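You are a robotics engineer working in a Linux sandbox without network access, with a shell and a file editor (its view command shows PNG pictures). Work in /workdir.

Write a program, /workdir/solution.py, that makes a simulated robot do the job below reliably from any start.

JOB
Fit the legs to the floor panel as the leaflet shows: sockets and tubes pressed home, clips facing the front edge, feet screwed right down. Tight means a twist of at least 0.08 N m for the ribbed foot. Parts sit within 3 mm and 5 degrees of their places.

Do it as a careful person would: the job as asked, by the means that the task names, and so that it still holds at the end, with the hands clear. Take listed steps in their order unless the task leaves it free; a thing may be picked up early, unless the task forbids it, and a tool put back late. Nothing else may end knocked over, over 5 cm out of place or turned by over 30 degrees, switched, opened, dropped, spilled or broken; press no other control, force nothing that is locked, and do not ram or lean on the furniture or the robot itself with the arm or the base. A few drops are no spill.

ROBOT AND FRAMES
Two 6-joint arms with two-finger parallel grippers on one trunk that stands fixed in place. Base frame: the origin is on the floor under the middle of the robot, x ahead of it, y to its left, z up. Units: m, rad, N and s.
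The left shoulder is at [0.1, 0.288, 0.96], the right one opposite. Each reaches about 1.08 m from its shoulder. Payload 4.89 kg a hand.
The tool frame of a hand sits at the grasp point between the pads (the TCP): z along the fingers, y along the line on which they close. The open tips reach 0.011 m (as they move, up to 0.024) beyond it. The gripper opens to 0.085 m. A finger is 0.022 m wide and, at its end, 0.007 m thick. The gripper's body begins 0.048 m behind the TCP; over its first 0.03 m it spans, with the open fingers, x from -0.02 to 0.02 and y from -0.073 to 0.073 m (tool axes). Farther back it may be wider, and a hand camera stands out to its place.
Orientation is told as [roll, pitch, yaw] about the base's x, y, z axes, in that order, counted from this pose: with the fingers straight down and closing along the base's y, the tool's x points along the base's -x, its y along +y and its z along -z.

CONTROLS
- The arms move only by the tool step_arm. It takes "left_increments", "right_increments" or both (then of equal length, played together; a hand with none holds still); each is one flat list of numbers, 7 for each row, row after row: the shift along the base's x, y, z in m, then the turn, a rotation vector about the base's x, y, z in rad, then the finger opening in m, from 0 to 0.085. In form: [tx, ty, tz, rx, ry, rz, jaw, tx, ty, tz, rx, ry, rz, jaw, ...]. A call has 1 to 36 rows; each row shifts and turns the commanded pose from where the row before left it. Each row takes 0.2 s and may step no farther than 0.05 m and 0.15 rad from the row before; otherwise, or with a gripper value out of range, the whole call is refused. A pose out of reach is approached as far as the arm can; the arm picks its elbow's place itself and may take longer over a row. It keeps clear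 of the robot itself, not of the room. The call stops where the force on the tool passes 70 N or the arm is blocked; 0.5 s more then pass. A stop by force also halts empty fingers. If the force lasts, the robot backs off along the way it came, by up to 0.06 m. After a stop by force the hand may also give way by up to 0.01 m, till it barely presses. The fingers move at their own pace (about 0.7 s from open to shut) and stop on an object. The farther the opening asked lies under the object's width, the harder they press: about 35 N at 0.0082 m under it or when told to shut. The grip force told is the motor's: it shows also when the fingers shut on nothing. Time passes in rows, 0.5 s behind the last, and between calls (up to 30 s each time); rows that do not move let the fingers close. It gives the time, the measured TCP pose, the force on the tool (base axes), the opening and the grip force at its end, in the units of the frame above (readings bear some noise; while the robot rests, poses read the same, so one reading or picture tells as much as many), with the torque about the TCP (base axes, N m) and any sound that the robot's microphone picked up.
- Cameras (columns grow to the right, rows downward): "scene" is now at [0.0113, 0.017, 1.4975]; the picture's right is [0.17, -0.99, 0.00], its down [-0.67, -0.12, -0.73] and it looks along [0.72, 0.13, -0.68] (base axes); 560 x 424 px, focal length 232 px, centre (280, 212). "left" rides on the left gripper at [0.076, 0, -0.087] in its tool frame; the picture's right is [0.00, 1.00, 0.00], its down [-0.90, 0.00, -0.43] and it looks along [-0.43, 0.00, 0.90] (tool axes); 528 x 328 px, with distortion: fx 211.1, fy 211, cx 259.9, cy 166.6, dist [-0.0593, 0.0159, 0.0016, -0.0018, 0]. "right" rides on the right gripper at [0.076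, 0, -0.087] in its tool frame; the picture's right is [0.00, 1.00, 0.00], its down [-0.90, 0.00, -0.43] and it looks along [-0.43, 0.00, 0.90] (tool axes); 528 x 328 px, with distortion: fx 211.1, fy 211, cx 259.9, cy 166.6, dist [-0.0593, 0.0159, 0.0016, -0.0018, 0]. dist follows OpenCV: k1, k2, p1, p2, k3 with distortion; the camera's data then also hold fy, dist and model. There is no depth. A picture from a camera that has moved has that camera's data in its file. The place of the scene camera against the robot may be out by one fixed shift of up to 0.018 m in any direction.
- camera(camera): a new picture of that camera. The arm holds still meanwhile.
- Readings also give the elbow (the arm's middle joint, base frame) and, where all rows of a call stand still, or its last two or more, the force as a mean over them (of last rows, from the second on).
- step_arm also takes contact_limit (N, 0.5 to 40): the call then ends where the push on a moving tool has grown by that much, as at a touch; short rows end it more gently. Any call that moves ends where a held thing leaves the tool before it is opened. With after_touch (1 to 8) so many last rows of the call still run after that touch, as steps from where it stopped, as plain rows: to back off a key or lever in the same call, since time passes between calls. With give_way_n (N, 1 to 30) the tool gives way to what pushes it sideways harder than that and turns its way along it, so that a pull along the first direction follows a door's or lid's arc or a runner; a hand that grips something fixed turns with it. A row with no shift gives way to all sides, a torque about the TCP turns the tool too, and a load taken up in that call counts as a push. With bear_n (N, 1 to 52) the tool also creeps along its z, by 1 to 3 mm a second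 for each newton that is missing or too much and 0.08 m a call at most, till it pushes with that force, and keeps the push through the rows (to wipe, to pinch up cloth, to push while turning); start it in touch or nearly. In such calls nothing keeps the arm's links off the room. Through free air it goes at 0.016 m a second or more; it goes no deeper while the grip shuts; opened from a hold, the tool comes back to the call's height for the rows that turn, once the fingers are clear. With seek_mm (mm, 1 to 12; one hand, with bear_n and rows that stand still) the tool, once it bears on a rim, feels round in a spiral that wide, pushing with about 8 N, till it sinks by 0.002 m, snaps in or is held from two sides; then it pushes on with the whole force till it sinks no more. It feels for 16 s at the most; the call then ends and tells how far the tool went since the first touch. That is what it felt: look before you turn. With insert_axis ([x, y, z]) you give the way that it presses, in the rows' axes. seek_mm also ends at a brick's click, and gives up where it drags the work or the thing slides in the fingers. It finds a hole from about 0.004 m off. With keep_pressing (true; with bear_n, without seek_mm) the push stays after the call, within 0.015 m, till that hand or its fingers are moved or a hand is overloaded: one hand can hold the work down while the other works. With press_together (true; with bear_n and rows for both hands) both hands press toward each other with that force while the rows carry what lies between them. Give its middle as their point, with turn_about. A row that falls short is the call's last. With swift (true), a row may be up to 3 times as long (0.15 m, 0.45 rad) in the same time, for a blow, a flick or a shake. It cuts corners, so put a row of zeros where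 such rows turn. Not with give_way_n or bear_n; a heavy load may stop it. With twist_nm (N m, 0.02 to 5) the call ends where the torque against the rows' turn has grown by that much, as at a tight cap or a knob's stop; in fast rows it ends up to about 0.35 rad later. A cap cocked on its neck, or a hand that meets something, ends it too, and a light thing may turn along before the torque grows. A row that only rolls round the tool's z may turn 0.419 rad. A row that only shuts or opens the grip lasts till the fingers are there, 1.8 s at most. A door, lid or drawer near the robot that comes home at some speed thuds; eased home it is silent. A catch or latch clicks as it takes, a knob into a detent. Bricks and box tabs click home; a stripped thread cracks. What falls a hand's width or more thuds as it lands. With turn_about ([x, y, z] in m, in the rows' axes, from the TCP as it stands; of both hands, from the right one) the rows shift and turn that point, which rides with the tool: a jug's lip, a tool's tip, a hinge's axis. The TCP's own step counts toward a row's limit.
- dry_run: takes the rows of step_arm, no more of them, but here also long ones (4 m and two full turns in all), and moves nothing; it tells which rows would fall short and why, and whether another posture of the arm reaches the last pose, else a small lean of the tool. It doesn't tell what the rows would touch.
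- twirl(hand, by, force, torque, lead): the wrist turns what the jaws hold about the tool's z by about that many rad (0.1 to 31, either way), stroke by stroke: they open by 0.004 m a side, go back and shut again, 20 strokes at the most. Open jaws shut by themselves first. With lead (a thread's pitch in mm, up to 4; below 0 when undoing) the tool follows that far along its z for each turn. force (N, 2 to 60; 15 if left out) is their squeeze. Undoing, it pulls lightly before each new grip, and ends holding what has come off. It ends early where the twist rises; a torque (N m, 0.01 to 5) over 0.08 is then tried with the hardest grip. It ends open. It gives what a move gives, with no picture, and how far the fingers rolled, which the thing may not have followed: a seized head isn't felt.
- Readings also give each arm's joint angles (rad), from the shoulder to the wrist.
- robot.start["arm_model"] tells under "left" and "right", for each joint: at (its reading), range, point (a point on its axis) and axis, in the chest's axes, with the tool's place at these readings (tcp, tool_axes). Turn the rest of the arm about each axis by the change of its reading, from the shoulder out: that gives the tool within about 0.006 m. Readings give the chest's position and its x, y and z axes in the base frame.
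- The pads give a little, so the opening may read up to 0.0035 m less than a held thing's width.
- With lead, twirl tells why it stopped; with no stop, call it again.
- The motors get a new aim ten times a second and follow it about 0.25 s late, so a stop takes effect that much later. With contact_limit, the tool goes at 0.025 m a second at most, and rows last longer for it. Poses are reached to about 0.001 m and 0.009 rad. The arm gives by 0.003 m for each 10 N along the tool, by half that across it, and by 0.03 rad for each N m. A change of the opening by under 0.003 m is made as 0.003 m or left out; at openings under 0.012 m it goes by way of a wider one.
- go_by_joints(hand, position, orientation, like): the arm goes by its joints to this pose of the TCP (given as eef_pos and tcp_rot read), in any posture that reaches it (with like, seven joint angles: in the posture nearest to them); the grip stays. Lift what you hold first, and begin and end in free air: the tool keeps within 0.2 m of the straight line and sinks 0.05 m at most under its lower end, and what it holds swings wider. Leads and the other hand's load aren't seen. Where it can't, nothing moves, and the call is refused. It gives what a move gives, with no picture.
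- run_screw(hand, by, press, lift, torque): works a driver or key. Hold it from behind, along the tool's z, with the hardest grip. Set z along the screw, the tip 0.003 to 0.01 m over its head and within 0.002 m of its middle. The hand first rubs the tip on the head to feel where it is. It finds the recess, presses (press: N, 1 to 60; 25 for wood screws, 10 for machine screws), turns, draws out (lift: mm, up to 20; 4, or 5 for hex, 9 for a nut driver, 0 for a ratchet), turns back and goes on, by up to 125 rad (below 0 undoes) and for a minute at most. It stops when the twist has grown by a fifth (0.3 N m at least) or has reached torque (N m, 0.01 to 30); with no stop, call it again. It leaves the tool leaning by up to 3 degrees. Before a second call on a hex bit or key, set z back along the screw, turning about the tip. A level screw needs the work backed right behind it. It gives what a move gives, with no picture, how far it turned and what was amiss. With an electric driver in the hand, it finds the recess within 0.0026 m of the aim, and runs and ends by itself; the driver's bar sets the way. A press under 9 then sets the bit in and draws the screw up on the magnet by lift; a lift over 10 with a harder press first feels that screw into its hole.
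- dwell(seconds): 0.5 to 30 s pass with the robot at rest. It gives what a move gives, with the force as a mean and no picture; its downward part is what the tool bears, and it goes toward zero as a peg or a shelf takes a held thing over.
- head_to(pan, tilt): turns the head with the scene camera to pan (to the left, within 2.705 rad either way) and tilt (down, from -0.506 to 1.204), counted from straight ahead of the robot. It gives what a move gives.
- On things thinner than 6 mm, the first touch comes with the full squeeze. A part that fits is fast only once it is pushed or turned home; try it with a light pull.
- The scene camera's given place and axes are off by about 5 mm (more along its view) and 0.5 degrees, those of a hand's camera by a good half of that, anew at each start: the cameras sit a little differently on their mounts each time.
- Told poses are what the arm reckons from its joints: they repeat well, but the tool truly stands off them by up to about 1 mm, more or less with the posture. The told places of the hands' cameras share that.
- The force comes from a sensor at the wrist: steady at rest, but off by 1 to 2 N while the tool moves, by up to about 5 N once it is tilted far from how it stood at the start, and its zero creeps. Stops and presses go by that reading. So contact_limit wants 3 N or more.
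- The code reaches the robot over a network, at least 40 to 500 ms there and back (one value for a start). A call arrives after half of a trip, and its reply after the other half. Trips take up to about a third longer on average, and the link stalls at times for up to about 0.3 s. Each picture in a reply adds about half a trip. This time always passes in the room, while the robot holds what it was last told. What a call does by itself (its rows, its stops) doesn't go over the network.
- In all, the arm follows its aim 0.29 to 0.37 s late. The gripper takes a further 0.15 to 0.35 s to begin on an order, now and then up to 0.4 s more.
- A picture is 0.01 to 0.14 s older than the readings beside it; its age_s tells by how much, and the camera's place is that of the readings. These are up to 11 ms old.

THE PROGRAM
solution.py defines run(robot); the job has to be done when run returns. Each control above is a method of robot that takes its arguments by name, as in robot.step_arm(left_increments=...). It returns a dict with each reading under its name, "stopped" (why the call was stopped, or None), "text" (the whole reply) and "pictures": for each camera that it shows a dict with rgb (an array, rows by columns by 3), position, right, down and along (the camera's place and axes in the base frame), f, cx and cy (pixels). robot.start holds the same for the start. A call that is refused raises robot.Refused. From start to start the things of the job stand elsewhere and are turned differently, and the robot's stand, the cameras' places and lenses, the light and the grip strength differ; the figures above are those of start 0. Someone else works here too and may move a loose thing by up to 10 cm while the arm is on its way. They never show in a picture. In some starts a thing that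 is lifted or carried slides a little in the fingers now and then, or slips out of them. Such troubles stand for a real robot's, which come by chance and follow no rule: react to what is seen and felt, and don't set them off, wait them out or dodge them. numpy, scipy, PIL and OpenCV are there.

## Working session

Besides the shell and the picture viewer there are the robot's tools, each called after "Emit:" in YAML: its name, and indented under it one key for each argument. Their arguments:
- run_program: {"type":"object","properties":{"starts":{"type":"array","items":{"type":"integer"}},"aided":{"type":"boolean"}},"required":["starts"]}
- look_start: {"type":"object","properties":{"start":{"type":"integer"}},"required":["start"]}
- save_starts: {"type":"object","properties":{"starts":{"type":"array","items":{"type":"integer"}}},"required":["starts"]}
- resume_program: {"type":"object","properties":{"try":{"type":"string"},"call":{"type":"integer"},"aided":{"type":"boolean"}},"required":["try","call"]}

Start 0 reads:
clock: 0.0
left_eef_pos: [0.5845, 0.4375, 1.0985]
left_tcp_rot: [0.0, 0.0, 0.0]
left_force: [0.0, 0.0, 0.0]
left_moment: [0.0, 0.0, 0.0]
left_opening: 0.0853
left_grasp_force: 0.0
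left_joint angles: [-0.291, 0.042, 0.0, 1.642, 1.684, 1.571, -0.291]
left_elbow: [0.0789, 0.418, 1.3849]
right_eef_pos: [0.559, -0.0396, 1.0136]
right_tcp_rot: [0.0, 0.0, 0.0]
right_force: [0.0, 0.0, 0.0]
right_moment: [0.0, 0.0, 0.0]
right_opening: 0.0853
right_grasp_force: 0.0
right_joint angles: [0.436, 0.325, 0.0, 1.522, 1.848, 1.571, 0.436]
right_elbow: [0.18, -0.3562, 1.363]
chest position: [-0.0003, -0.0002, 0.9601]
chest axes: [[1.0, 0.0, 0.0], [0.0, 1.0, 0.0], [0.0, 0.0, 1.0]]
head pan, tilt: [0.173, 0.747]
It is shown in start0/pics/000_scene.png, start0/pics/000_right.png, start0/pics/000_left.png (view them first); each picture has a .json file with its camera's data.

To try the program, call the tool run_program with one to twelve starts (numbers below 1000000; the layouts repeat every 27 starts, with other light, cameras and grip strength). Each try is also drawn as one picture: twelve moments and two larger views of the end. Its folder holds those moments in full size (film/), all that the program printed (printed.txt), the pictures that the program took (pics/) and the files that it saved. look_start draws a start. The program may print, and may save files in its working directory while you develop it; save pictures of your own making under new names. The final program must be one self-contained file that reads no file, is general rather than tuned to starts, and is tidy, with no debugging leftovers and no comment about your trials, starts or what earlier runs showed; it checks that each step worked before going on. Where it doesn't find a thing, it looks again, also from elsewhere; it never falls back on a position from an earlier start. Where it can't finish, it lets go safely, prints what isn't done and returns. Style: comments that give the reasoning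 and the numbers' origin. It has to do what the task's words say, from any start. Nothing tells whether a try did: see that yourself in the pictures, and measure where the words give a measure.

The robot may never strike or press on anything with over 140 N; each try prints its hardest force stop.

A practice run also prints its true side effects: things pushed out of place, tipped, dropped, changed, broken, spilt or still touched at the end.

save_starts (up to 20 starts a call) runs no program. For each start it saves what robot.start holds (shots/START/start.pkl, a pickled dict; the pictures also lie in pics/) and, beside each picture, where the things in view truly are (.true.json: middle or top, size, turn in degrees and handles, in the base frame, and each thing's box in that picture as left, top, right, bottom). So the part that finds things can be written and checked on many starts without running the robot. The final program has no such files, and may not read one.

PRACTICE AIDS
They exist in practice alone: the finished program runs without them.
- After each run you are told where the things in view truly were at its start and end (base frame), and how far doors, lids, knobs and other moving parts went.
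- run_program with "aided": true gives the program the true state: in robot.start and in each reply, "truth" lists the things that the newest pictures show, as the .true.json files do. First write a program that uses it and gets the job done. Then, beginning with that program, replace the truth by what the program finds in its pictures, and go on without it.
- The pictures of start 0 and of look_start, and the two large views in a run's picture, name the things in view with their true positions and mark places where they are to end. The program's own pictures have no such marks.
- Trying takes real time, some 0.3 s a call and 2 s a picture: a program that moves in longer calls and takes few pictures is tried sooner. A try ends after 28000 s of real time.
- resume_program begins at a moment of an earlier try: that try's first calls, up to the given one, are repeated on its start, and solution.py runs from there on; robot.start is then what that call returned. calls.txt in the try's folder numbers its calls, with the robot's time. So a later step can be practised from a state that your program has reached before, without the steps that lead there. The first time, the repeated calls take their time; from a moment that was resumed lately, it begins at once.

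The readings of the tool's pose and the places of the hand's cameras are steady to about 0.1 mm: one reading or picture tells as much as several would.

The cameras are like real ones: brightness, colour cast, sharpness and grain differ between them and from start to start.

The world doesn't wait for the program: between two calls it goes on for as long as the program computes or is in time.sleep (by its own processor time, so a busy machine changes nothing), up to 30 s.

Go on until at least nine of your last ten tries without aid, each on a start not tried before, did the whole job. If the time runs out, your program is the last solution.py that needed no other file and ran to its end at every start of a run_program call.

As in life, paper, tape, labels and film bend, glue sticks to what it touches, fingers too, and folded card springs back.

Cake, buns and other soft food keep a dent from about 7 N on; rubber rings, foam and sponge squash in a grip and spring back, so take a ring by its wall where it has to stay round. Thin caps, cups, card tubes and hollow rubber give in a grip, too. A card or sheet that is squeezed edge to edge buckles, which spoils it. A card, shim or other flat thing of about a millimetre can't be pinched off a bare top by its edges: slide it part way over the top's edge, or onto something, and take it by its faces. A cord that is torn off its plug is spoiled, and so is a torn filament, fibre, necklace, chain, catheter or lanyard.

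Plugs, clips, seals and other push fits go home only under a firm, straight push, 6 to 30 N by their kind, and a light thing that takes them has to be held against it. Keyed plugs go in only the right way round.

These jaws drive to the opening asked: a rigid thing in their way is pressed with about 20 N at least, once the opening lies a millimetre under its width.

```bash
cd /workdir; ls -laR . | head -60; for f in start0/pics/*.json; do echo $f; cat $f; echo; done
```

```text
.:
total 16
drwxr-xr-x  4 agent agent 4096 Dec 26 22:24 .
drwxr-xr-x 22 root  root  4096 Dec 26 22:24 ..
drwxr-xr-x  2 agent agent 4096 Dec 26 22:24 pics
drwxr-xr-x  3 agent agent 4096 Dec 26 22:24 start0

./pics:
total 8
drwxr-xr-x 2 agent agent 4096 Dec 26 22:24 .
drwxr-xr-x 4 agent agent 4096 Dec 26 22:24 ..

./start0:
total 12
drwxr-xr-x 3 agent agent 4096 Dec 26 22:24 .
drwxr-xr-x 4 agent agent 4096 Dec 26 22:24 ..
drwxr-xr-x 2 agent agent 4096 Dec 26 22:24 pics

./start0/pics:
total 884
drwxr-xr-x 2 agent agent   4096 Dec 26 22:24 .
drwxr-xr-x 3 agent agent   4096 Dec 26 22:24 ..
-rw-r--r-- 1 agent agent    275 Jan  1  1970 000_left.json
-rw-r--r-- 1 agent agent 235284 Jan  1  1970 000_left.png
-rw-r--r-- 1 agent agent    273 Jan  1  1970 000_right.json
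-rw-r--r-- 1 agent agent 251417 Jan  1  1970 000_right.png
-rw-r--r-- 1 agent agent    196 Jan  1  1970 000_scene.json
-rw-r--r-- 1 agent agent 389192 Jan  1  1970 000_scene.png
start0/pics/000_left.json
{"position": [0.509, 0.4375, 1.1849], "right": [0.0008, 1.0, -0.0013], "down": [0.9032, -0.0002, 0.4291], "along": [0.4291, -0.0015, -0.9032], "f": 211.1, "cx": 259.9, "cy": 166.6, "fy": 211.0, "dist": [-0.0593, 0.0159, 0.0016, -0.0018, 0], "model": "radial", "age_s": 0.083}
start0/pics/000_right.json
{"position": [0.4834, -0.0403, 1.1006], "right": [0.0005, 1.0, -0.001], "down": [0.9031, -0.0, 0.4295], "along": [0.4295, -0.0011, -0.9031], "f": 211.1, "cx": 259.9, "cy": 166.6, "fy": 211.0, "dist": [-0.0593, 0.0159, 0.0016, -0.0018, 0], "model": "radial", "age_s": 0.086}
start0/pics/000_scene.json
{"position": [0.0113, 0.017, 1.4975], "right": [0.1718, -0.9851, 0.0], "down": [-0.6697, -0.1168, -0.7333], "along": [0.7224, 0.126, -0.6799], "f": 232.4, "cx": 280.0, "cy": 212.0, "age_s": 0.108}
```

View /workdir/start0/pics/000_scene.png

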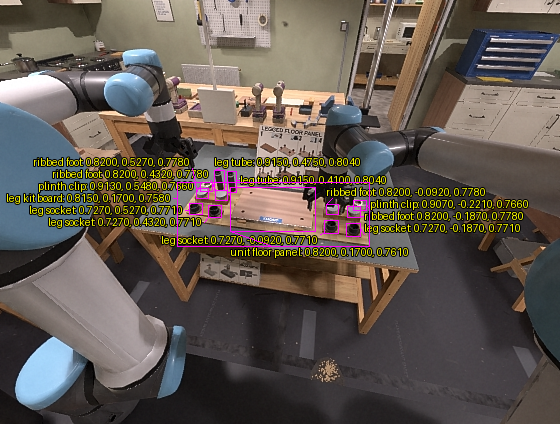

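View /workdir/start0/pics/000_right.png

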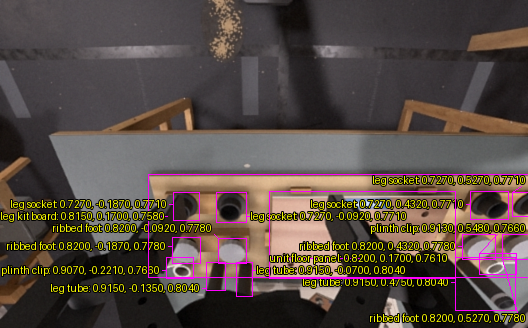

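View /workdir/start0/pics/000_left.png

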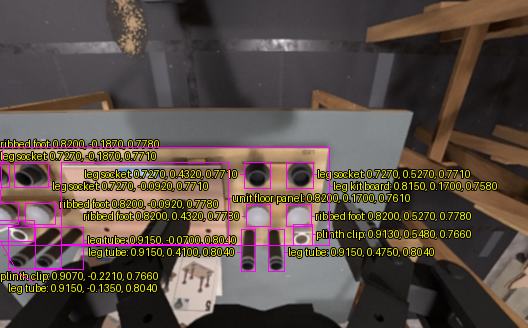

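Emit:
save_starts:
  starts: [0,1,2,3,4,5,6,7,8,9,10,11,12,13,14,15,16,17,18,19]

```text
shots/0: start.pkl, pics/000_scene.true.json, pics/000_right.true.json, pics/000_left.true.json
shots/1: start.pkl, pics/000_scene.true.json, pics/000_right.true.json, pics/000_left.true.json
shots/2: start.pkl, pics/000_scene.true.json, pics/000_right.true.json, pics/000_left.true.json
shots/3: start.pkl, pics/000_scene.true.json, pics/000_right.true.json, pics/000_left.true.json
shots/4: start.pkl, pics/000_scene.true.json, pics/000_right.true.json, pics/000_left.true.json
shots/5: start.pkl, pics/000_scene.true.json, pics/000_right.true.json, pics/000_left.true.json
shots/6: start.pkl, pics/000_scene.true.json, pics/000_right.true.json, pics/000_left.true.json
shots/7: start.pkl, pics/000_scene.true.json, pics/000_right.true.json, pics/000_left.true.json
shots/8: start.pkl, pics/000_scene.true.json, pics/000_right.true.json, pics/000_left.true.json
shots/9: start.pkl, pics/000_scene.true.json, pics/000_right.true.json, pics/000_left.true.json
shots/10: start.pkl, pics/000_scene.true.json, pics/000_right.true.json, pics/000_left.true.json
shots/11: start.pkl, pics/000_scene.true.json, pics/000_right.true.json, pics/000_left.true.json
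shots/12: start.pkl, pics/000_scene.true.json, pics/000_right.true.json, pics/000_left.true.json
shots/13: start.pkl, pics/000_scene.true.json, pics/000_right.true.json, pics/000_left.true.json
shots/14: start.pkl, pics/000_scene.true.json, pics/000_right.true.json, pics/000_left.true.json
shots/15: start.pkl, pics/000_scene.true.json, pics/000_right.true.json, pics/000_left.true.json
shots/16: start.pkl, pics/000_scene.true.json, pics/000_right.true.json, pics/000_left.true.json
shots/17: start.pkl, pics/000_scene.true.json, pics/000_right.true.json, pics/000_left.true.json
shots/18: start.pkl, pics/000_scene.true.json, pics/000_right.true.json, pics/000_left.true.json
shots/19: start.pkl, pics/000_scene.true.json, pics/000_right.true.json, pics/000_left.true.json
```

Emit:
look_start:
  start: 1

```text
clock: 0.0
left_eef_pos: [0.6212, 0.5131, 1.0319]
left_tcp_rot: [0.0, 0.0, 0.0]
left_force: [0.0, 0.0, 0.0]
left_moment: [0.0, 0.0, 0.0]
left_opening: 0.0851
left_grasp_force: 0.1
left_joint angles: [-0.403, 0.178, 0.0, 1.663, 1.84, 1.571, -0.401]
left_elbow: [0.132, 0.4428, 1.3779]
right_eef_pos: [0.4435, -0.5199, 1.0165]
right_tcp_rot: [0.0, 0.0, 0.0]
right_force: [0.0, 0.0, 0.0]
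right_moment: [0.0, 0.0, 0.0]
right_opening: 0.0851
right_grasp_force: 0.0
right_joint angles: [-0.6, -0.243, 0.0, 2.108, 1.866, 1.571, -0.6]
right_elbow: [-0.02, -0.357, 1.373]
chest position: [-0.0002, 0.0002, 0.9599]
chest axes: [[1.0, 0.0, 0.0], [0.0, 1.0, 0.0], [0.0, 0.0, 1.0]]
head pan, tilt: [0.204, 0.749]
pictures: runs/002_start1/pics/000_scene.png, runs/002_start1/pics/000_right.png, runs/002_start1/pics/000_left.png
```

```bash
cd /workdir; cat shots/0/pics/000_scene.true.json | python3 -m json.tool --compact; echo; python3 -c "
import pickle
s=pickle.load(open('shots/0/start.pkl','rb'))
for k,v in s.items():
    if k=='pictures':
        for c,p in v.items(): print(c,{a:(b.shape if hasattr(b,'shape') and a=='rgb' else b) for a,b in p.items()})
    else: print(k,v)
"; nproc; free -g
```

```text
{"time_s":0.0,"things":[{"name":"plinth clip","centre":[0.913,0.548,0.766],"size":[0.044,0.056,0.028],"yaw":-90.0,"tilt":0,"foot_top_z":[0.752,0.78],"box":[200,182,212,191]},{"name":"plinth clip","centre":[0.907,-0.221,0.766],"size":[0.044,0.056,0.028],"yaw":-70.0,"tilt":0,"foot_top_z":[0.752,0.78],"box":[353,200,366,210]},{"name":"leg socket","centre":[0.727,0.432,0.771],"size":[0.058,0.058,0.037],"yaw":-90.0,"tilt":0,"foot_top_z":[0.753,0.79],"box":[208,205,221,217]},{"name":"leg tube","centre":[0.915,0.41,0.804],"size":[0.032,0.032,0.105],"yaw":-90.0,"tilt":0,"foot_top_z":[0.752,0.857],"box":[227,171,236,192]},{"name":"ribbed foot","centre":[0.82,0.432,0.778],"size":[0.054,0.054,0.048],"yaw":-90.0,"tilt":0,"foot_top_z":[0.754,0.802],"box":[215,190,227,200]},{"name":"leg socket","centre":[0.727,0.527,0.771],"size":[0.058,0.058,0.037],"yaw":-90.0,"tilt":0,"foot_top_z":[0.753,0.79],"box":[189,203,202,214]},{"name":"leg tube","centre":[0.915,0.475,0.804],"size":[0.032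,0.032,0.105],"yaw":-90.0,"tilt":0,"foot_top_z":[0.752,0.857],"box":[214,170,224,190]},{"name":"ribbed foot","centre":[0.82,0.527,0.778],"size":[0.054,0.054,0.048],"yaw":-90.0,"tilt":0,"foot_top_z":[0.754,0.802],"box":[196,188,208,198]},{"name":"leg socket","centre":[0.727,-0.092,0.771],"size":[0.058,0.058,0.037],"yaw":-90.0,"tilt":0,"foot_top_z":[0.753,0.79],"box":[324,220,338,233]},{"name":"leg tube","centre":[0.915,-0.07,0.804],"size":[0.032,0.032,0.105],"yaw":-90.0,"tilt":0,"foot_top_z":[0.752,0.857]},{"name":"ribbed foot","centre":[0.82,-0.092,0.778],"size":[0.054,0.054,0.048],"yaw":-90.0,"tilt":0,"foot_top_z":[0.754,0.802],"box":[326,204,338,214]},{"name":"leg socket","centre":[0.727,-0.187,0.771],"size":[0.058,0.058,0.037],"yaw":-90.0,"tilt":0,"foot_top_z":[0.753,0.79],"box":[346,223,360,236]},{"name":"leg tube","centre":[0.915,-0.135,0.804],"size":[0.032,0.032,0.105],"yaw":-90.0,"tilt":0,"foot_top_z":[0.752,0.857]},{"name":"ribbed foot","centre":[0.82,-0.187,0.778],"size":[0.054,0.054,0.048],"yaw":-90.0,"tilt":0,"foot_top_z":[0.754,0.802],"box":[347,206,360,217]},{"name":"unit floor panel","centre":[0.82,0.17,0.761],"size":[0.364,0.23,0.018],"yaw":-90.0,"tilt":0,"foot_top_z":[0.752,0.77],"box":[230,187,315,231]},{"name":"leg kit board","centre":[0.815,0.17,0.758],"size":[0.84,0.29,0.036],"yaw":-90.0,"tilt":0,"foot_top_z":[0.74,0.776],"box":[177,182,369,246]}]}

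stopped None
text clock: 0.0
left_eef_pos: [0.5845, 0.4375, 1.0985]
left_tcp_rot: [0.0, 0.0, 0.0]
left_force: [0.0, 0.0, 0.0]
left_moment: [0.0, 0.0, 0.0]
left_opening: 0.0853
left_grasp_force: 0.0
left_joint angles: [-0.291, 0.042, 0.0, 1.642, 1.684, 1.571, -0.291]
left_elbow: [0.0789, 0.418, 1.3849]
right_eef_pos: [0.559, -0.0396, 1.0136]
right_tcp_rot: [0.0, 0.0, 0.0]
right_force: [0.0, 0.0, 0.0]
right_moment: [0.0, 0.0, 0.0]
right_opening: 0.0853
right_grasp_force: 0.0
right_joint angles: [0.436, 0.325, 0.0, 1.522, 1.848, 1.571, 0.436]
right_elbow: [0.18, -0.3562, 1.363]
chest position: [-0.0003, -0.0002, 0.9601]
chest axes: [[1.0, 0.0, 0.0], [0.0, 1.0, 0.0], [0.0, 0.0, 1.0]]
head pan, tilt: [0.173, 0.747]
clock 0.0
left_eef_pos [0.5845, 0.4375, 1.0985]
left_tcp_rot [0.0, 0.0, 0.0]
left_force [0.0, 0.0, 0.0]
left_moment [0.0, 0.0, 0.0]
left_opening 0.0853
left_grasp_force 0.0
left_joint angles [-0.291, 0.042, 0.0, 1.642, 1.684, 1.571, -0.291]
left_elbow [0.0789, 0.418, 1.3849]
right_eef_pos [0.559, -0.0396, 1.0136]
right_tcp_rot [0.0, 0.0, 0.0]
right_force [0.0, 0.0, 0.0]
right_moment [0.0, 0.0, 0.0]
right_opening 0.0853
right_grasp_force 0.0
right_joint angles [0.436, 0.325, 0.0, 1.522, 1.848, 1.571, 0.436]
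right_elbow [0.18, -0.3562, 1.363]
chest position [-0.0003, -0.0002, 0.9601]
chest axes [[1.0, 0.0, 0.0], [0.0, 1.0, 0.0], [0.0, 0.0, 1.0]]
head pan, tilt [0.173, 0.747]
scene {'position': array([0.0113, 0.017 , 1.4975]), 'right': array([ 0.1718, -0.9851,  0.    ]), 'down': array([-0.6697, -0.1168, -0.7333]), 'along': array([ 0.7224,  0.126 , -0.6799]), 'f': 232.4, 'cx': 280.0, 'cy': 212.0, 'age_s': 0.108, 'rgb': (424, 560, 3)}
right {'position': array([ 0.4834, -0.0403,  1.1006]), 'right': array([ 5.e-04,  1.e+00, -1.e-03]), 'down': array([ 0.9031, -0.    ,  0.4295]), 'along': array([ 0.4295, -0.0011, -0.9031]), 'f': 211.1, 'cx': 259.9, 'cy': 166.6, 'fy': 211.0, 'dist': array([-0.0593,  0.0159,  0.0016, -0.0018,  0.    ]), 'model': 'radial', 'age_s': 0.086, 'rgb': (328, 528, 3)}
left {'position': array([0.509 , 0.4375, 1.1849]), 'right': array([ 8.0e-04,  1.0e+00, -1.3e-03]), 'down': array([ 9.032e-01, -2.000e-04,  4.291e-01]), 'along': array([ 0.4291, -0.0015, -0.9032]), 'f': 211.1, 'cx': 259.9, 'cy': 166.6, 'fy': 211.0, 'dist': array([-0.0593,  0.0159,  0.0016, -0.0018,  0.    ]), 'model': 'radial', 'age_s': 0.083, 'rgb': (328, 528, 3)}
arm_model {'left': {'at': [-0.29182, 0.04206, 0.0, 1.64166, 1.68389, 1.57062, -0.29182], 'range': [[-2.96706, 2.96706], [-1.65806, 1.95477], [0.0, 0.0], [0.03491, 2.86234], [-1.15192, 4.76475], [-2.96706, 2.96706], [-3.05433, 3.05433]], 'point': [[0.06, 0.42, 0.0], [0.0997, 0.2878, 0.0], [0.0997, 0.2878, 0.0], [0.0792, 0.4184, 0.4246], [0.4522, 0.5305, 0.3804], [0.4887, 0.4089, 0.3804], [0.5845, 0.4376, 0.2804]], 'axis': [[0.0, 0.0, -1.0], [-0.2877, 0.9577, 0.0], [0.0, 0.0, 0.0], [-0.2877, 0.9577, 0.0], [0.2877, -0.9577, 0.0], [0.9577, 0.2877, 0.0], [-0.0001, 0.0002, 1.0]], 'slides': [False, False, False, False, False, False, False], 'tcp':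 [0.5845, 0.4376, 0.1384], 'tool_axes': [[-1.0, 0.0, -0.0001], [0.0, 1.0, -0.0002], [0.0001, -0.0002, -1.0]]}, 'right': {'at': [0.43616, 0.3255, 0.0, 1.52193, 1.84761, 1.57115, 0.43581], 'range': [[-2.96706, 2.96706], [-1.65806, 1.95477], [0.0, 0.0], [0.03491, 2.86234], [-1.15192, 4.76475], [-2.96706, 2.96706], [-3.05433, 3.05433]], 'point': [[0.06, -0.42, 0.0], [0.0017, -0.2949, 0.0], [0.0017, -0.2949, 0.0], [0.1802, -0.3563, 0.4027], [0.522, -0.197, 0.2957], [0.4684, -0.0819, 0.2957], [0.5591, -0.0396, 0.1957]], 'axis': [[0.0, 0.0, 1.0], [-0.4224, 0.9064, 0.0], [0.0, 0.0, 0.0], [-0.4224, 0.9064, 0.0], [0.4224, -0.9064, 0.0], [-0.9064, -0.4224, -0.0003], [0.0004, -0.0001, -1.0]], 'slides': [False, False, False, False, False, False, False], 'tcp': [0.5591, -0.0396, 0.0537], 'tool_axes': [[-1.0, -0.0004, -0.0004], [-0.0004, 1.0, -0.0001], [0.0004, -0.0001, -1.0]]}}
2
               total        used        free      shared  buff/cache   available
Mem:               3           0           3           0           0           3
Swap:              0           0           0
```

View /workdir/runs/002_start1/pics/000_scene.png

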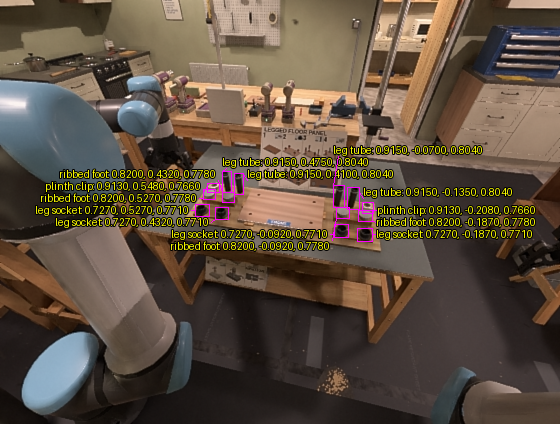

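```bash
cd /workdir; cat > truths.py <<'E'
import json,sys,pickle,glob,os
for s in sorted(int(x) for x in os.listdir('shots')):
    T=[]
    for c in ['scene','left','right']:
        for t in json.load(open(f'shots/{s}/pics/000_{c}.true.json'))['things']:
            k=(t['name'],tuple(t['centre']),t['yaw'],tuple(t['size']))
            if k not in T: T.append(k)
    st=pickle.load(open(f'shots/{s}/start.pkl','rb'))
    print(s, st['left_eef_pos'],st['right_eef_pos'],st['left_tcp_rot'],st['chest position'],st['head pan, tilt'])
    for n in ['leg kit board','unit floor panel','plinth clip','leg socket','leg tube','ribbed foot']:
        print('   ',n,[(k[1],k[2]) for k in sorted(T) if k[0]==n], set(k[3] for k in T if k[0]==n))
    print('   other',[k for k in T if k[0] not in ['leg kit board','unit floor panel','plinth clip','leg socket','leg tube','ribbed foot']])
E
python3 truths.py
```

```text
0 [0.5845, 0.4375, 1.0985] [0.559, -0.0396, 1.0136] [0.0, 0.0, 0.0] [-0.0003, -0.0002, 0.9601] [0.173, 0.747]
    leg kit board [((0.815, 0.17, 0.758), -90.0)] {(0.84, 0.29, 0.036)}
    unit floor panel [((0.82, 0.17, 0.761), -90.0)] {(0.364, 0.23, 0.018)}
    plinth clip [((0.907, -0.221, 0.766), -70.0), ((0.913, 0.548, 0.766), -90.0)] {(0.044, 0.056, 0.028)}
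    leg socket [((0.727, -0.187, 0.771), -90.0), ((0.727, -0.092, 0.771), -90.0), ((0.727, 0.432, 0.771), -90.0), ((0.727, 0.527, 0.771), -90.0)] {(0.058, 0.058, 0.037)}
    leg tube [((0.915, -0.135, 0.804), -90.0), ((0.915, -0.07, 0.804), -90.0), ((0.915, 0.41, 0.804), -90.0), ((0.915, 0.475, 0.804), -90.0)] {(0.032, 0.032, 0.105)}
    ribbed foot [((0.82, -0.187, 0.778), -90.0), ((0.82, -0.092, 0.778), -90.0), ((0.82, 0.432, 0.778), -90.0), ((0.82, 0.527, 0.778), -90.0)] {(0.054, 0.054, 0.048)}
   other []
1 [0.6212, 0.5131, 1.0319] [0.4435, -0.5199, 1.0165] [0.0, 0.0, 0.0] [-0.0002, 0.0002, 0.9599] [0.204, 0.749]
    leg kit board [] set()
    unit floor panel [] set()
    plinth clip [((0.913, -0.208, 0.766), -90.0), ((0.913, 0.548, 0.766), -90.0)] {(0.044, 0.056, 0.028)}
    leg socket [((0.727, -0.187, 0.771), -90.0), ((0.727, -0.092, 0.771), -90.0), ((0.727, 0.432, 0.771), -90.0), ((0.727, 0.527, 0.771), -90.0)] {(0.058, 0.058, 0.037)}
    leg tube [((0.915, -0.135, 0.804), -90.0), ((0.915, -0.07, 0.804), -90.0), ((0.915, 0.41, 0.804), -90.0), ((0.915, 0.475, 0.804), -90.0)] {(0.032, 0.032, 0.105)}
    ribbed foot [((0.82, -0.187, 0.778), -90.0), ((0.82, -0.092, 0.778), -90.0), ((0.82, 0.432, 0.778), -90.0), ((0.82, 0.527, 0.778), -90.0)] {(0.054, 0.054, 0.048)}
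   other []
2 [0.6557, 0.4466, 1.0577] [0.5534, -0.0887, 1.0875] [0.0, 0.0, 0.0] [0.0, 0.0001, 0.96] [0.232, 0.754]
    leg kit board [((0.815, 0.17, 0.758), -90.0)] {(0.84, 0.29, 0.036)}
    unit floor panel [((0.82, 0.17, 0.761), -90.0)] {(0.364, 0.23, 0.018)}
    plinth clip [((0.896, 0.57, 0.766), -46.0), ((0.914, -0.194, 0.766), 84.0)] {(0.044, 0.056, 0.028)}
    leg socket [((0.727, -0.187, 0.771), -90.0), ((0.727, -0.092, 0.771), -90.0), ((0.727, 0.432, 0.771), -90.0), ((0.727, 0.527, 0.771), -90.0)] {(0.058, 0.058, 0.037)}
    leg tube [((0.915, -0.135, 0.804), -90.0), ((0.915, -0.07, 0.804), -90.0), ((0.915, 0.41, 0.804), -90.0), ((0.915, 0.475, 0.804), -90.0)] {(0.032, 0.032, 0.105)}
    ribbed foot [((0.82, -0.187, 0.778), -90.0), ((0.82, -0.092, 0.778), -90.0), ((0.82, 0.432, 0.778), -90.0), ((0.82, 0.527, 0.778), -90.0)] {(0.054, 0.054, 0.048)}
   other []
3 [0.5068, 0.4668, 1.0434] [0.6093, -0.1507, 1.074] [0.0, 0.0, 0.0] [0.0, 0.0, 0.96] [0.215, 0.571]
    leg kit board [] set()
    unit floor panel [] set()
    plinth clip [((0.898, -0.224, 0.766), -179.0), ((0.913, 0.548, 0.766), -90.0)] {(0.044, 0.056, 0.028)}
    leg socket [((0.727, -0.187, 0.771), -90.0), ((0.727, -0.092, 0.771), -90.0), ((0.727, 0.432, 0.771), -90.0), ((0.727, 0.527, 0.771), -90.0)] {(0.058, 0.058, 0.037)}
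    leg tube [((0.915, -0.135, 0.804), -90.0), ((0.915, -0.07, 0.804), -90.0), ((0.915, 0.41, 0.804), -90.0), ((0.915, 0.475, 0.804), -90.0)] {(0.032, 0.032, 0.105)}
    ribbed foot [((0.82, -0.187, 0.778), -90.0), ((0.82, -0.092, 0.778), -90.0), ((0.82, 0.432, 0.778), -90.0), ((0.82, 0.527, 0.778), -90.0)] {(0.054, 0.054, 0.048)}
   other []
4 [0.5698, 0.4639, 1.0305] [0.6223, -0.1143, 1.0152] [0.0, 0.0, 0.0] [-0.0002, 0.0001, 0.96] [0.192, 0.74]
    leg kit board [((0.815, 0.17, 0.758), -90.0)] {(0.84, 0.29, 0.036)}
    unit floor panel [((0.82, 0.17, 0.761), -90.0)] {(0.364, 0.23, 0.018)}
    plinth clip [((0.905, 0.559, 0.766), 96.0), ((0.913, -0.208, 0.766), -90.0)] {(0.044, 0.056, 0.028)}
    leg socket [((0.727, -0.187, 0.771), -90.0), ((0.727, -0.092, 0.771), -90.0), ((0.727, 0.432, 0.771), -90.0), ((0.727, 0.527, 0.771), -90.0)] {(0.058, 0.058, 0.037)}
    leg tube [((0.915, -0.135, 0.804), -90.0), ((0.915, -0.07, 0.804), -90.0), ((0.915, 0.41, 0.804), -90.0), ((0.915, 0.475, 0.804), -90.0)] {(0.032, 0.032, 0.105)}
    ribbed foot [((0.82, -0.187, 0.778), -90.0), ((0.82, -0.092, 0.778), -90.0), ((0.82, 0.432, 0.778), -90.0), ((0.82, 0.527, 0.778), -90.0)] {(0.054, 0.054, 0.048)}
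   other []
5 [0.4925, 0.3952, 1.0189] [0.5472, -0.1223, 1.0376] [0.0, 0.0, 0.0] [0.0001, -0.0001, 0.96] [0.237, 0.717]
    leg kit board [] set()
    unit floor panel [] set()
    plinth clip [((0.913, -0.208, 0.766), -90.0), ((0.913, 0.548, 0.766), -90.0)] {(0.044, 0.056, 0.028)}
    leg socket [((0.727, -0.187, 0.771), -90.0), ((0.727, -0.092, 0.771), -90.0), ((0.727, 0.432, 0.771), -90.0), ((0.727, 0.527, 0.771), -90.0)] {(0.058, 0.058, 0.037)}
    leg tube [((0.915, -0.135, 0.804), -90.0), ((0.915, -0.07, 0.804), -90.0), ((0.915, 0.41, 0.804), -90.0), ((0.915, 0.475, 0.804), -90.0)] {(0.032, 0.032, 0.105)}
    ribbed foot [((0.82, -0.187, 0.778), -90.0), ((0.82, -0.092, 0.778), -90.0), ((0.82, 0.432, 0.778), -90.0), ((0.82, 0.527, 0.778), -90.0)] {(0.054, 0.054, 0.048)}
   other []
6 [0.4943, 0.3589, 1.0538] [0.5543, -0.0851, 1.0497] [0.0, 0.002, 0.0] [0.0001, 0.0, 0.9599] [0.216, 0.737]
    leg kit board [] set()
    unit floor panel [] set()
    plinth clip [((0.902, 0.553, 0.766), -103.0), ((0.913, -0.208, 0.766), -90.0)] {(0.044, 0.056, 0.028)}
    leg socket [((0.727, -0.187, 0.771), -90.0), ((0.727, -0.092, 0.771), -90.0), ((0.727, 0.432, 0.771), -90.0), ((0.727, 0.527, 0.771), -90.0)] {(0.058, 0.058, 0.037)}
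    leg tube [((0.915, -0.135, 0.804), -90.0), ((0.915, -0.07, 0.804), -90.0), ((0.915, 0.41, 0.804), -90.0), ((0.915, 0.475, 0.804), -90.0)] {(0.032, 0.032, 0.105)}
    ribbed foot [((0.82, -0.187, 0.778), -90.0), ((0.82, -0.092, 0.778), -90.0), ((0.82, 0.432, 0.778), -90.0), ((0.82, 0.527, 0.778), -90.0)] {(0.054, 0.054, 0.048)}
   other []
7 [0.554, 0.4776, 1.0619] [0.4347, -0.524, 1.055] [-0.002, -0.002, -0.002] [-0.0003, 0.0001, 0.9599] [0.176, 0.761]
    leg kit board [] set()
    unit floor panel [] set()
    plinth clip [((0.913, 0.548, 0.766), -90.0), ((0.935, -0.225, 0.766), -146.0)] {(0.044, 0.056, 0.028)}
    leg socket [((0.727, -0.187, 0.771), -90.0), ((0.727, -0.092, 0.771), -90.0), ((0.727, 0.432, 0.771), -90.0), ((0.727, 0.527, 0.771), -90.0)] {(0.058, 0.058, 0.037)}
    leg tube [((0.896, 0.38, 0.768), -83.0), ((0.915, -0.135, 0.804), -90.0), ((0.915, -0.07, 0.804), -90.0), ((0.915, 0.475, 0.804), -90.0)] {(0.032, 0.032, 0.105)}
    ribbed foot [((0.82, -0.187, 0.778), -90.0), ((0.82, -0.092, 0.778), -90.0), ((0.82, 0.432, 0.778), -90.0), ((0.82, 0.527, 0.778), -90.0)] {(0.054, 0.054, 0.048)}
   other []
8 [0.6782, 0.4204, 0.996] [0.5592, -0.0335, 1.0831] [0.0, 0.0, 0.0] [-0.0001, -0.0001, 0.96] [0.328, 0.737]
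    leg kit board [((0.815, 0.17, 0.758), -90.0)] {(0.84, 0.29, 0.036)}
    unit floor panel [((0.82, 0.17, 0.761), -90.0)] {(0.364, 0.23, 0.018)}
    plinth clip [((0.913, 0.548, 0.766), -90.0), ((0.919, -0.193, 0.766), -87.0)] {(0.044, 0.056, 0.028)}
    leg socket [((0.727, -0.187, 0.771), -90.0), ((0.727, -0.092, 0.771), -90.0), ((0.727, 0.432, 0.771), -90.0), ((0.727, 0.527, 0.771), -90.0)] {(0.058, 0.058, 0.037)}
    leg tube [((0.915, -0.135, 0.804), -90.0), ((0.915, -0.07, 0.804), -90.0), ((0.915, 0.41, 0.804), -90.0), ((0.915, 0.475, 0.804), -90.0)] {(0.032, 0.032, 0.105)}
    ribbed foot [((0.82, -0.187, 0.778), -90.0), ((0.82, -0.092, 0.778), -90.0), ((0.82, 0.432, 0.778), -90.0), ((0.82, 0.527, 0.778), -90.0)] {(0.054, 0.054, 0.048)}
   other []
9 [0.5139, 0.5243, 1.0319] [0.557, -0.0613, 1.0569] [0.0, 0.0, 0.0] [0.0, -0.0, 0.9599] [0.278, 0.752]
    leg kit board [] set()
    unit floor panel [] set()
    plinth clip [((0.913, -0.158, 0.766), -90.0), ((0.913, 0.598, 0.766), -90.0)] {(0.044, 0.056, 0.028)}
    leg socket [((0.727, -0.137, 0.771), -90.0), ((0.727, -0.042, 0.771), -90.0), ((0.727, 0.482, 0.771), -90.0), ((0.727, 0.577, 0.771), -90.0)] {(0.058, 0.058, 0.037)}
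    leg tube [((0.915, -0.085, 0.804), -90.0), ((0.915, -0.02, 0.804), -90.0), ((0.915, 0.46, 0.804), -90.0), ((0.915, 0.525, 0.804), -90.0)] {(0.032, 0.032, 0.105)}
    ribbed foot [((0.82, -0.137, 0.778), -90.0), ((0.82, -0.042, 0.778), -90.0), ((0.82, 0.482, 0.778), -90.0), ((0.82, 0.577, 0.778), -90.0)] {(0.054, 0.054, 0.048)}
   other []
10 [0.5628, 0.509, 1.0937] [0.5475, -0.1193, 1.0247] [0.0, 0.0, 0.0] [0.0, -0.0001, 0.9599] [0.065, 0.674]
    leg kit board [] set()
    unit floor panel [] set()
    plinth clip [((0.913, -0.208, 0.766), -90.0), ((0.913, 0.548, 0.766), -90.0)] {(0.044, 0.056, 0.028)}
    leg socket [((0.727, -0.187, 0.771), -90.0), ((0.727, -0.092, 0.771), -90.0), ((0.727, 0.432, 0.771), -90.0), ((0.727, 0.527, 0.771), -90.0)] {(0.058, 0.058, 0.037)}
    leg tube [((0.915, -0.135, 0.804), -90.0), ((0.915, -0.07, 0.804), -90.0), ((0.915, 0.41, 0.804), -90.0), ((0.915, 0.475, 0.804), -90.0)] {(0.032, 0.032, 0.105)}
    ribbed foot [((0.82, -0.187, 0.778), -90.0), ((0.82, -0.092, 0.778), -90.0), ((0.82, 0.432, 0.778), -90.0), ((0.82, 0.527, 0.778), -90.0)] {(0.054, 0.054, 0.048)}
   other []
11 [0.5845, 0.5107, 0.9953] [0.64, -0.1511, 1.004] [0.0, 0.0, -0.002] [-0.0, 0.0, 0.96] [0.141, 0.731]
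    leg kit board [((0.815, 0.17, 0.758), -90.0)] {(0.84, 0.29, 0.036)}
    unit floor panel [((0.82, 0.17, 0.761), -90.0)] {(0.364, 0.23, 0.018)}
    plinth clip [((0.913, -0.208, 0.766), -90.0), ((0.913, 0.548, 0.766), -90.0)] {(0.044, 0.056, 0.028)}
    leg socket [((0.727, -0.187, 0.771), -90.0), ((0.727, -0.092, 0.771), -90.0), ((0.727, 0.432, 0.771), -90.0), ((0.727, 0.527, 0.771), -90.0)] {(0.058, 0.058, 0.037)}
    leg tube [((0.915, -0.135, 0.804), -90.0), ((0.915, -0.07, 0.804), -90.0), ((0.915, 0.41, 0.804), -90.0), ((0.915, 0.475, 0.804), -90.0)] {(0.032, 0.032, 0.105)}
    ribbed foot [((0.82, -0.187, 0.778), -90.0), ((0.82, -0.092, 0.778), -90.0), ((0.82, 0.432, 0.778), -90.0), ((0.82, 0.527, 0.778), -90.0)] {(0.054, 0.054, 0.048)}
   other []
12 [0.6357, 0.4437, 1.0174] [0.5439, -0.135, 1.0293] [0.0, 0.0, 0.0] [0.0001, -0.0001, 0.9599] [0.204, 0.763]
    leg kit board [((0.815, 0.17, 0.758), -90.0)] {(0.84, 0.29, 0.036)}
    unit floor panel [((0.82, 0.17, 0.761), -90.0)] {(0.364, 0.23, 0.018)}
    plinth clip [((0.913, 0.548, 0.766), -90.0), ((0.927, -0.194, 0.766), -90.0)] {(0.044, 0.056, 0.028)}
    leg socket [((0.727, -0.187, 0.771), -90.0), ((0.727, -0.092, 0.771), -90.0), ((0.727, 0.432, 0.771), -90.0), ((0.727, 0.527, 0.771), -90.0)] {(0.058, 0.058, 0.037)}
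    leg tube [((0.915, -0.135, 0.804), -90.0), ((0.915, -0.07, 0.804), -90.0), ((0.915, 0.41, 0.804), -90.0), ((0.915, 0.475, 0.804), -90.0)] {(0.032, 0.032, 0.105)}
    ribbed foot [((0.82, -0.187, 0.778), -90.0), ((0.82, -0.092, 0.778), -90.0), ((0.82, 0.432, 0.778), -90.0), ((0.82, 0.527, 0.778), -90.0)] {(0.054, 0.054, 0.048)}
   other []
13 [0.5859, 0.3887, 1.0611] [0.5597, -0.0249, 1.0693] [0.0, 0.001, -0.002] [-0.0001, -0.0, 0.9602] [0.255, 0.752]
    leg kit board [((0.815, 0.17, 0.758), -90.0)] {(0.84, 0.29, 0.036)}
    unit floor panel [((0.82, 0.17, 0.761), -90.0)] {(0.364, 0.23, 0.018)}
    plinth clip [((0.913, -0.208, 0.766), -90.0), ((0.926, 0.565, 0.766), -19.0)] {(0.044, 0.056, 0.028)}
    leg socket [((0.727, -0.187, 0.771), -90.0), ((0.727, -0.092, 0.771), -90.0), ((0.727, 0.432, 0.771), -90.0), ((0.727, 0.527, 0.771), -90.0)] {(0.058, 0.058, 0.037)}
    leg tube [((0.915, -0.135, 0.804), -90.0), ((0.915, -0.07, 0.804), -90.0), ((0.915, 0.41, 0.804), -90.0), ((0.915, 0.475, 0.804), -90.0)] {(0.032, 0.032, 0.105)}
    ribbed foot [((0.82, -0.187, 0.778), -90.0), ((0.82, -0.092, 0.778), -90.0), ((0.82, 0.432, 0.778), -90.0), ((0.82, 0.527, 0.778), -90.0)] {(0.054, 0.054, 0.048)}
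   other []
14 [0.6566, 0.4109, 1.0645] [0.5526, -0.0945, 1.0773] [0.0, 0.0, 0.0] [-0.0001, -0.0002, 0.96] [0.148, 0.73]
    leg kit board [((0.815, 0.17, 0.758), -90.0)] {(0.84, 0.29, 0.036)}
    unit floor panel [((0.82, 0.17, 0.761), -90.0)] {(0.364, 0.23, 0.018)}
    plinth clip [((0.923, -0.231, 0.766), -130.0), ((0.93, 0.57, 0.766), 10.0)] {(0.044, 0.056, 0.028)}
    leg socket [((0.727, -0.187, 0.771), -90.0), ((0.727, -0.092, 0.771), -90.0), ((0.727, 0.432, 0.771), -90.0), ((0.727, 0.527, 0.771), -90.0)] {(0.058, 0.058, 0.037)}
    leg tube [((0.915, -0.135, 0.804), -90.0), ((0.915, -0.07, 0.804), -90.0), ((0.915, 0.41, 0.804), -90.0), ((0.915, 0.475, 0.804), -90.0)] {(0.032, 0.032, 0.105)}
    ribbed foot [((0.82, -0.187, 0.778), -90.0), ((0.82, -0.092, 0.778), -90.0), ((0.82, 0.432, 0.778), -90.0), ((0.82, 0.527, 0.778), -90.0)] {(0.054, 0.054, 0.048)}
   other []
15 [0.6148, 0.4896, 1.0811] [0.6273, -0.1137, 1.0514] [-0.002, 0.002, 0.0] [0.0001, 0.0, 0.9602] [0.372, 0.559]
    leg kit board [] set()
    unit floor panel [] set()
    plinth clip [((0.913, -0.158, 0.766), -90.0), ((0.913, 0.598, 0.766), -90.0)] {(0.044, 0.056, 0.028)}
    leg socket [((0.727, -0.137, 0.771), -90.0), ((0.727, -0.042, 0.771), -90.0), ((0.727, 0.482, 0.771), -90.0), ((0.727, 0.577, 0.771), -90.0)] {(0.058, 0.058, 0.037)}
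    leg tube [((0.915, -0.085, 0.804), -90.0), ((0.915, -0.02, 0.804), -90.0), ((0.915, 0.46, 0.804), -90.0), ((0.915, 0.525, 0.804), -90.0)] {(0.032, 0.032, 0.105)}
    ribbed foot [((0.82, -0.137, 0.778), -90.0), ((0.82, -0.042, 0.778), -90.0), ((0.82, 0.482, 0.778), -90.0), ((0.82, 0.577, 0.778), -90.0)] {(0.054, 0.054, 0.048)}
   other []
16 [0.5663, 0.4668, 1.0976] [0.5599, -0.0272, 1.0423] [0.0, 0.002, 0.0] [-0.0001, 0.0001, 0.9602] [0.195, 0.747]
    leg kit board [((0.815, 0.17, 0.758), -90.0)] {(0.84, 0.29, 0.036)}
    unit floor panel [((0.82, 0.17, 0.761), -90.0)] {(0.364, 0.23, 0.018)}
    plinth clip [((0.913, -0.208, 0.766), -90.0), ((0.913, 0.548, 0.766), -90.0)] {(0.044, 0.056, 0.028)}
    leg socket [((0.727, -0.187, 0.771), -90.0), ((0.727, -0.092, 0.771), -90.0), ((0.727, 0.432, 0.771), -90.0), ((0.727, 0.527, 0.771), -90.0)] {(0.058, 0.058, 0.037)}
    leg tube [((0.915, -0.135, 0.804), -90.0), ((0.915, -0.07, 0.804), -90.0), ((0.915, 0.41, 0.804), -90.0), ((0.915, 0.475, 0.804), -90.0)] {(0.032, 0.032, 0.105)}
    ribbed foot [((0.82, -0.187, 0.778), -90.0), ((0.82, -0.092, 0.778), -90.0), ((0.82, 0.432, 0.778), -90.0), ((0.82, 0.527, 0.778), -90.0)] {(0.054, 0.054, 0.048)}
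   other []
17 [0.5798, 0.5188, 1.0607] [0.558, -0.0556, 1.0081] [0.002, 0.002, 0.0] [0.0001, -0.0001, 0.9601] [0.089, 0.677]
    leg kit board [] set()
    unit floor panel [] set()
    plinth clip [((0.898, 0.593, 0.766), -78.0), ((0.914, -0.177, 0.766), -158.0)] {(0.044, 0.056, 0.028)}
    leg socket [((0.727, -0.137, 0.771), -90.0), ((0.727, -0.042, 0.771), -90.0), ((0.727, 0.482, 0.771), -90.0), ((0.727, 0.577, 0.771), -90.0)] {(0.058, 0.058, 0.037)}
    leg tube [((0.915, -0.085, 0.804), -90.0), ((0.915, -0.02, 0.804), -90.0), ((0.915, 0.46, 0.804), -90.0), ((0.915, 0.525, 0.804), -90.0)] {(0.032, 0.032, 0.105)}
    ribbed foot [((0.82, -0.137, 0.778), -90.0), ((0.82, -0.042, 0.778), -90.0), ((0.82, 0.482, 0.778), -90.0), ((0.82, 0.577, 0.778), -90.0)] {(0.054, 0.054, 0.048)}
   other []
18 [0.6678, 0.4234, 1.09] [0.5457, -0.1271, 1.0415] [0.0, 0.0, 0.0] [0.0001, -0.0, 0.9599] [0.279, 0.702]
    leg kit board [((0.815, 0.17, 0.758), -90.0)] {(0.84, 0.29, 0.036)}
    unit floor panel [((0.82, 0.17, 0.761), -90.0)] {(0.364, 0.23, 0.018)}
    plinth clip [((0.904, 0.569, 0.766), -78.0), ((0.913, -0.208, 0.766), -90.0)] {(0.044, 0.056, 0.028)}
    leg socket [((0.727, -0.187, 0.771), -90.0), ((0.727, -0.092, 0.771), -90.0), ((0.727, 0.432, 0.771), -90.0), ((0.727, 0.527, 0.771), -90.0)] {(0.058, 0.058, 0.037)}
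    leg tube [((0.915, -0.135, 0.804), -90.0), ((0.915, -0.07, 0.804), -90.0), ((0.915, 0.41, 0.804), -90.0), ((0.915, 0.475, 0.804), -90.0)] {(0.032, 0.032, 0.105)}
    ribbed foot [((0.82, -0.187, 0.778), -90.0), ((0.82, -0.092, 0.778), -90.0), ((0.82, 0.432, 0.778), -90.0), ((0.82, 0.527, 0.778), -90.0)] {(0.054, 0.054, 0.048)}
   other []
19 [0.5482, 0.5172, 1.0701] [0.5604, 0.0012, 1.0] [0.0, 0.0, 0.0] [0.0, 0.0001, 0.9601] [0.188, 0.724]
    leg kit board [((0.815, 0.22, 0.758), -90.0)] {(0.84, 0.29, 0.036)}
    unit floor panel [((0.82, 0.22, 0.761), -90.0)] {(0.364, 0.23, 0.018)}
    plinth clip [((0.913, -0.158, 0.766), -90.0), ((0.937, 0.603, 0.766), -130.0)] {(0.044, 0.056, 0.028)}
    leg socket [((0.727, -0.137, 0.771), -90.0), ((0.727, -0.042, 0.771), -90.0), ((0.727, 0.482, 0.771), -90.0), ((0.727, 0.577, 0.771), -90.0)] {(0.058, 0.058, 0.037)}
    leg tube [((0.915, -0.085, 0.804), -90.0), ((0.915, -0.02, 0.804), -90.0), ((0.915, 0.46, 0.804), -90.0), ((0.915, 0.525, 0.804), -90.0)] {(0.032, 0.032, 0.105)}
    ribbed foot [((0.82, -0.137, 0.778), -90.0), ((0.82, -0.042, 0.778), -90.0), ((0.82, 0.482, 0.778), -90.0), ((0.82, 0.577, 0.778), -90.0)] {(0.054, 0.054, 0.048)}
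   other []
```

Emit:
save_starts:
  starts: [20,21,22,23,24,25,26,27,28]

```text
shots/20: start.pkl, pics/000_scene.true.json, pics/000_right.true.json, pics/000_left.true.json
shots/21: start.pkl, pics/000_scene.true.json, pics/000_right.true.json, pics/000_left.true.json
shots/22: start.pkl, pics/000_scene.true.json, pics/000_right.true.json, pics/000_left.true.json
shots/23: start.pkl, pics/000_scene.true.json, pics/000_right.true.json, pics/000_left.true.json
shots/24: start.pkl, pics/000_scene.true.json, pics/000_right.true.json, pics/000_left.true.json
shots/25: start.pkl, pics/000_scene.true.json, pics/000_right.true.json, pics/000_left.true.json
shots/26: start.pkl, pics/000_scene.true.json, pics/000_right.true.json, pics/000_left.true.json
shots/27: start.pkl, pics/000_scene.true.json, pics/000_right.true.json, pics/000_left.true.json
shots/28: start.pkl, pics/000_scene.true.json, pics/000_right.true.json, pics/000_left.true.json
```

```bash
cd /workdir; cat > truths.py <<'E'
import json,sys,pickle,glob,os
for s in sorted(int(x) for x in os.listdir('shots')):
    T=[]
    for c in ['scene','left','right']:
        for t in json.load(open(f'shots/{s}/pics/000_{c}.true.json'))['things']:
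            k=(t['name'],tuple(t['centre']),t['yaw'],t['tilt'])
            if k not in T: T.append(k)
    y0=min(k[1][1] for k in T if k[0]=='leg socket')+0.357
    odd=[]
    for k in T:
        x,y,z=k[1]; dy=round(abs(y-y0),3)
        if k[0]=='leg socket' and x==.727 and dy in(.262,.357) and k[2]==-90: continue
        if k[0]=='ribbed foot' and x==.82 and dy in(.262,.357) and k[2]==-90: continue
        if k[0]=='leg tube' and x==.915 and dy in(.24,.305) and k[2]==-90: continue
        if k[0]=='plinth clip' and x==.913 and dy in(.378,) and k[2]==-90: continue
        if k[0] in('leg kit board','unit floor panel') and dy==0 and k[2]==-90: continue
        odd.append((k[0],x,round(y-y0,3),z,k[2],k[3]))
    print(s,round(y0,3),len(T),odd)
E
python3 truths.py; python3 -c "
from PIL import Image
im=Image.open('shots/1/pics/000_scene.png').crop((180,110,400,260)).resize((1320,900),Image.BICUBIC); im.save('/tmp/a.png')"
```

```text
0 0.17 16 [('plinth clip', 0.907, -0.391, 0.766, -70.0, 0)]
1 0.17 14 []
2 0.17 16 [('plinth clip', 0.896, 0.4, 0.766, -46.0, 0), ('plinth clip', 0.914, -0.364, 0.766, 84.0, 0)]
3 0.17 14 [('plinth clip', 0.898, -0.394, 0.766, -179.0, 0)]
4 0.17 16 [('plinth clip', 0.905, 0.389, 0.766, 96.0, 0)]
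5 0.17 14 []
6 0.17 14 [('plinth clip', 0.902, 0.383, 0.766, -103.0, 0)]
7 0.17 14 [('plinth clip', 0.935, -0.395, 0.766, -146.0, 0), ('leg tube', 0.896, 0.21, 0.768, -83.0, 90)]
8 0.17 16 [('plinth clip', 0.919, -0.363, 0.766, -87.0, 0)]
9 0.22 14 []
10 0.17 14 []
11 0.17 16 []
12 0.17 16 [('plinth clip', 0.927, -0.364, 0.766, -90.0, 0)]
13 0.17 16 [('plinth clip', 0.926, 0.395, 0.766, -19.0, 0)]
14 0.17 16 [('plinth clip', 0.93, 0.4, 0.766, 10.0, 0), ('plinth clip', 0.923, -0.401, 0.766, -130.0, 0)]
15 0.22 14 []
16 0.17 16 []
17 0.22 14 [('plinth clip', 0.898, 0.373, 0.766, -78.0, 0), ('plinth clip', 0.914, -0.397, 0.766, -158.0, 0)]
18 0.17 16 [('plinth clip', 0.904, 0.399, 0.766, -78.0, 0)]
19 0.22 16 [('plinth clip', 0.937, 0.383, 0.766, -130.0, 0)]
20 0.17 16 [('plinth clip', 0.936, 0.387, 0.766, -171.0, 0)]
21 0.17 14 [('plinth clip', 0.935, 0.381, 0.766, -65.0, 0), ('plinth clip', 0.94, -0.395, 0.766, -99.0, 0)]
22 0.17 16 []
23 0.17 16 [('plinth clip', 0.937, 0.389, 0.766, -76.0, 0), ('plinth clip', 0.94, -0.377, 0.766, -50.0, 0)]
24 0.17 16 []
25 0.17 16 [('plinth clip', 0.939, -0.386, 0.766, -71.0, 0)]
26 0.22 14 [('plinth clip', 0.905, 0.387, 0.766, 21.0, 0), ('plinth clip', 0.911, -0.381, 0.766, -152.0, 0)]
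27 0.17 16 [('plinth clip', 0.907, -0.391, 0.766, -70.0, 0)]
28 0.17 14 []
```

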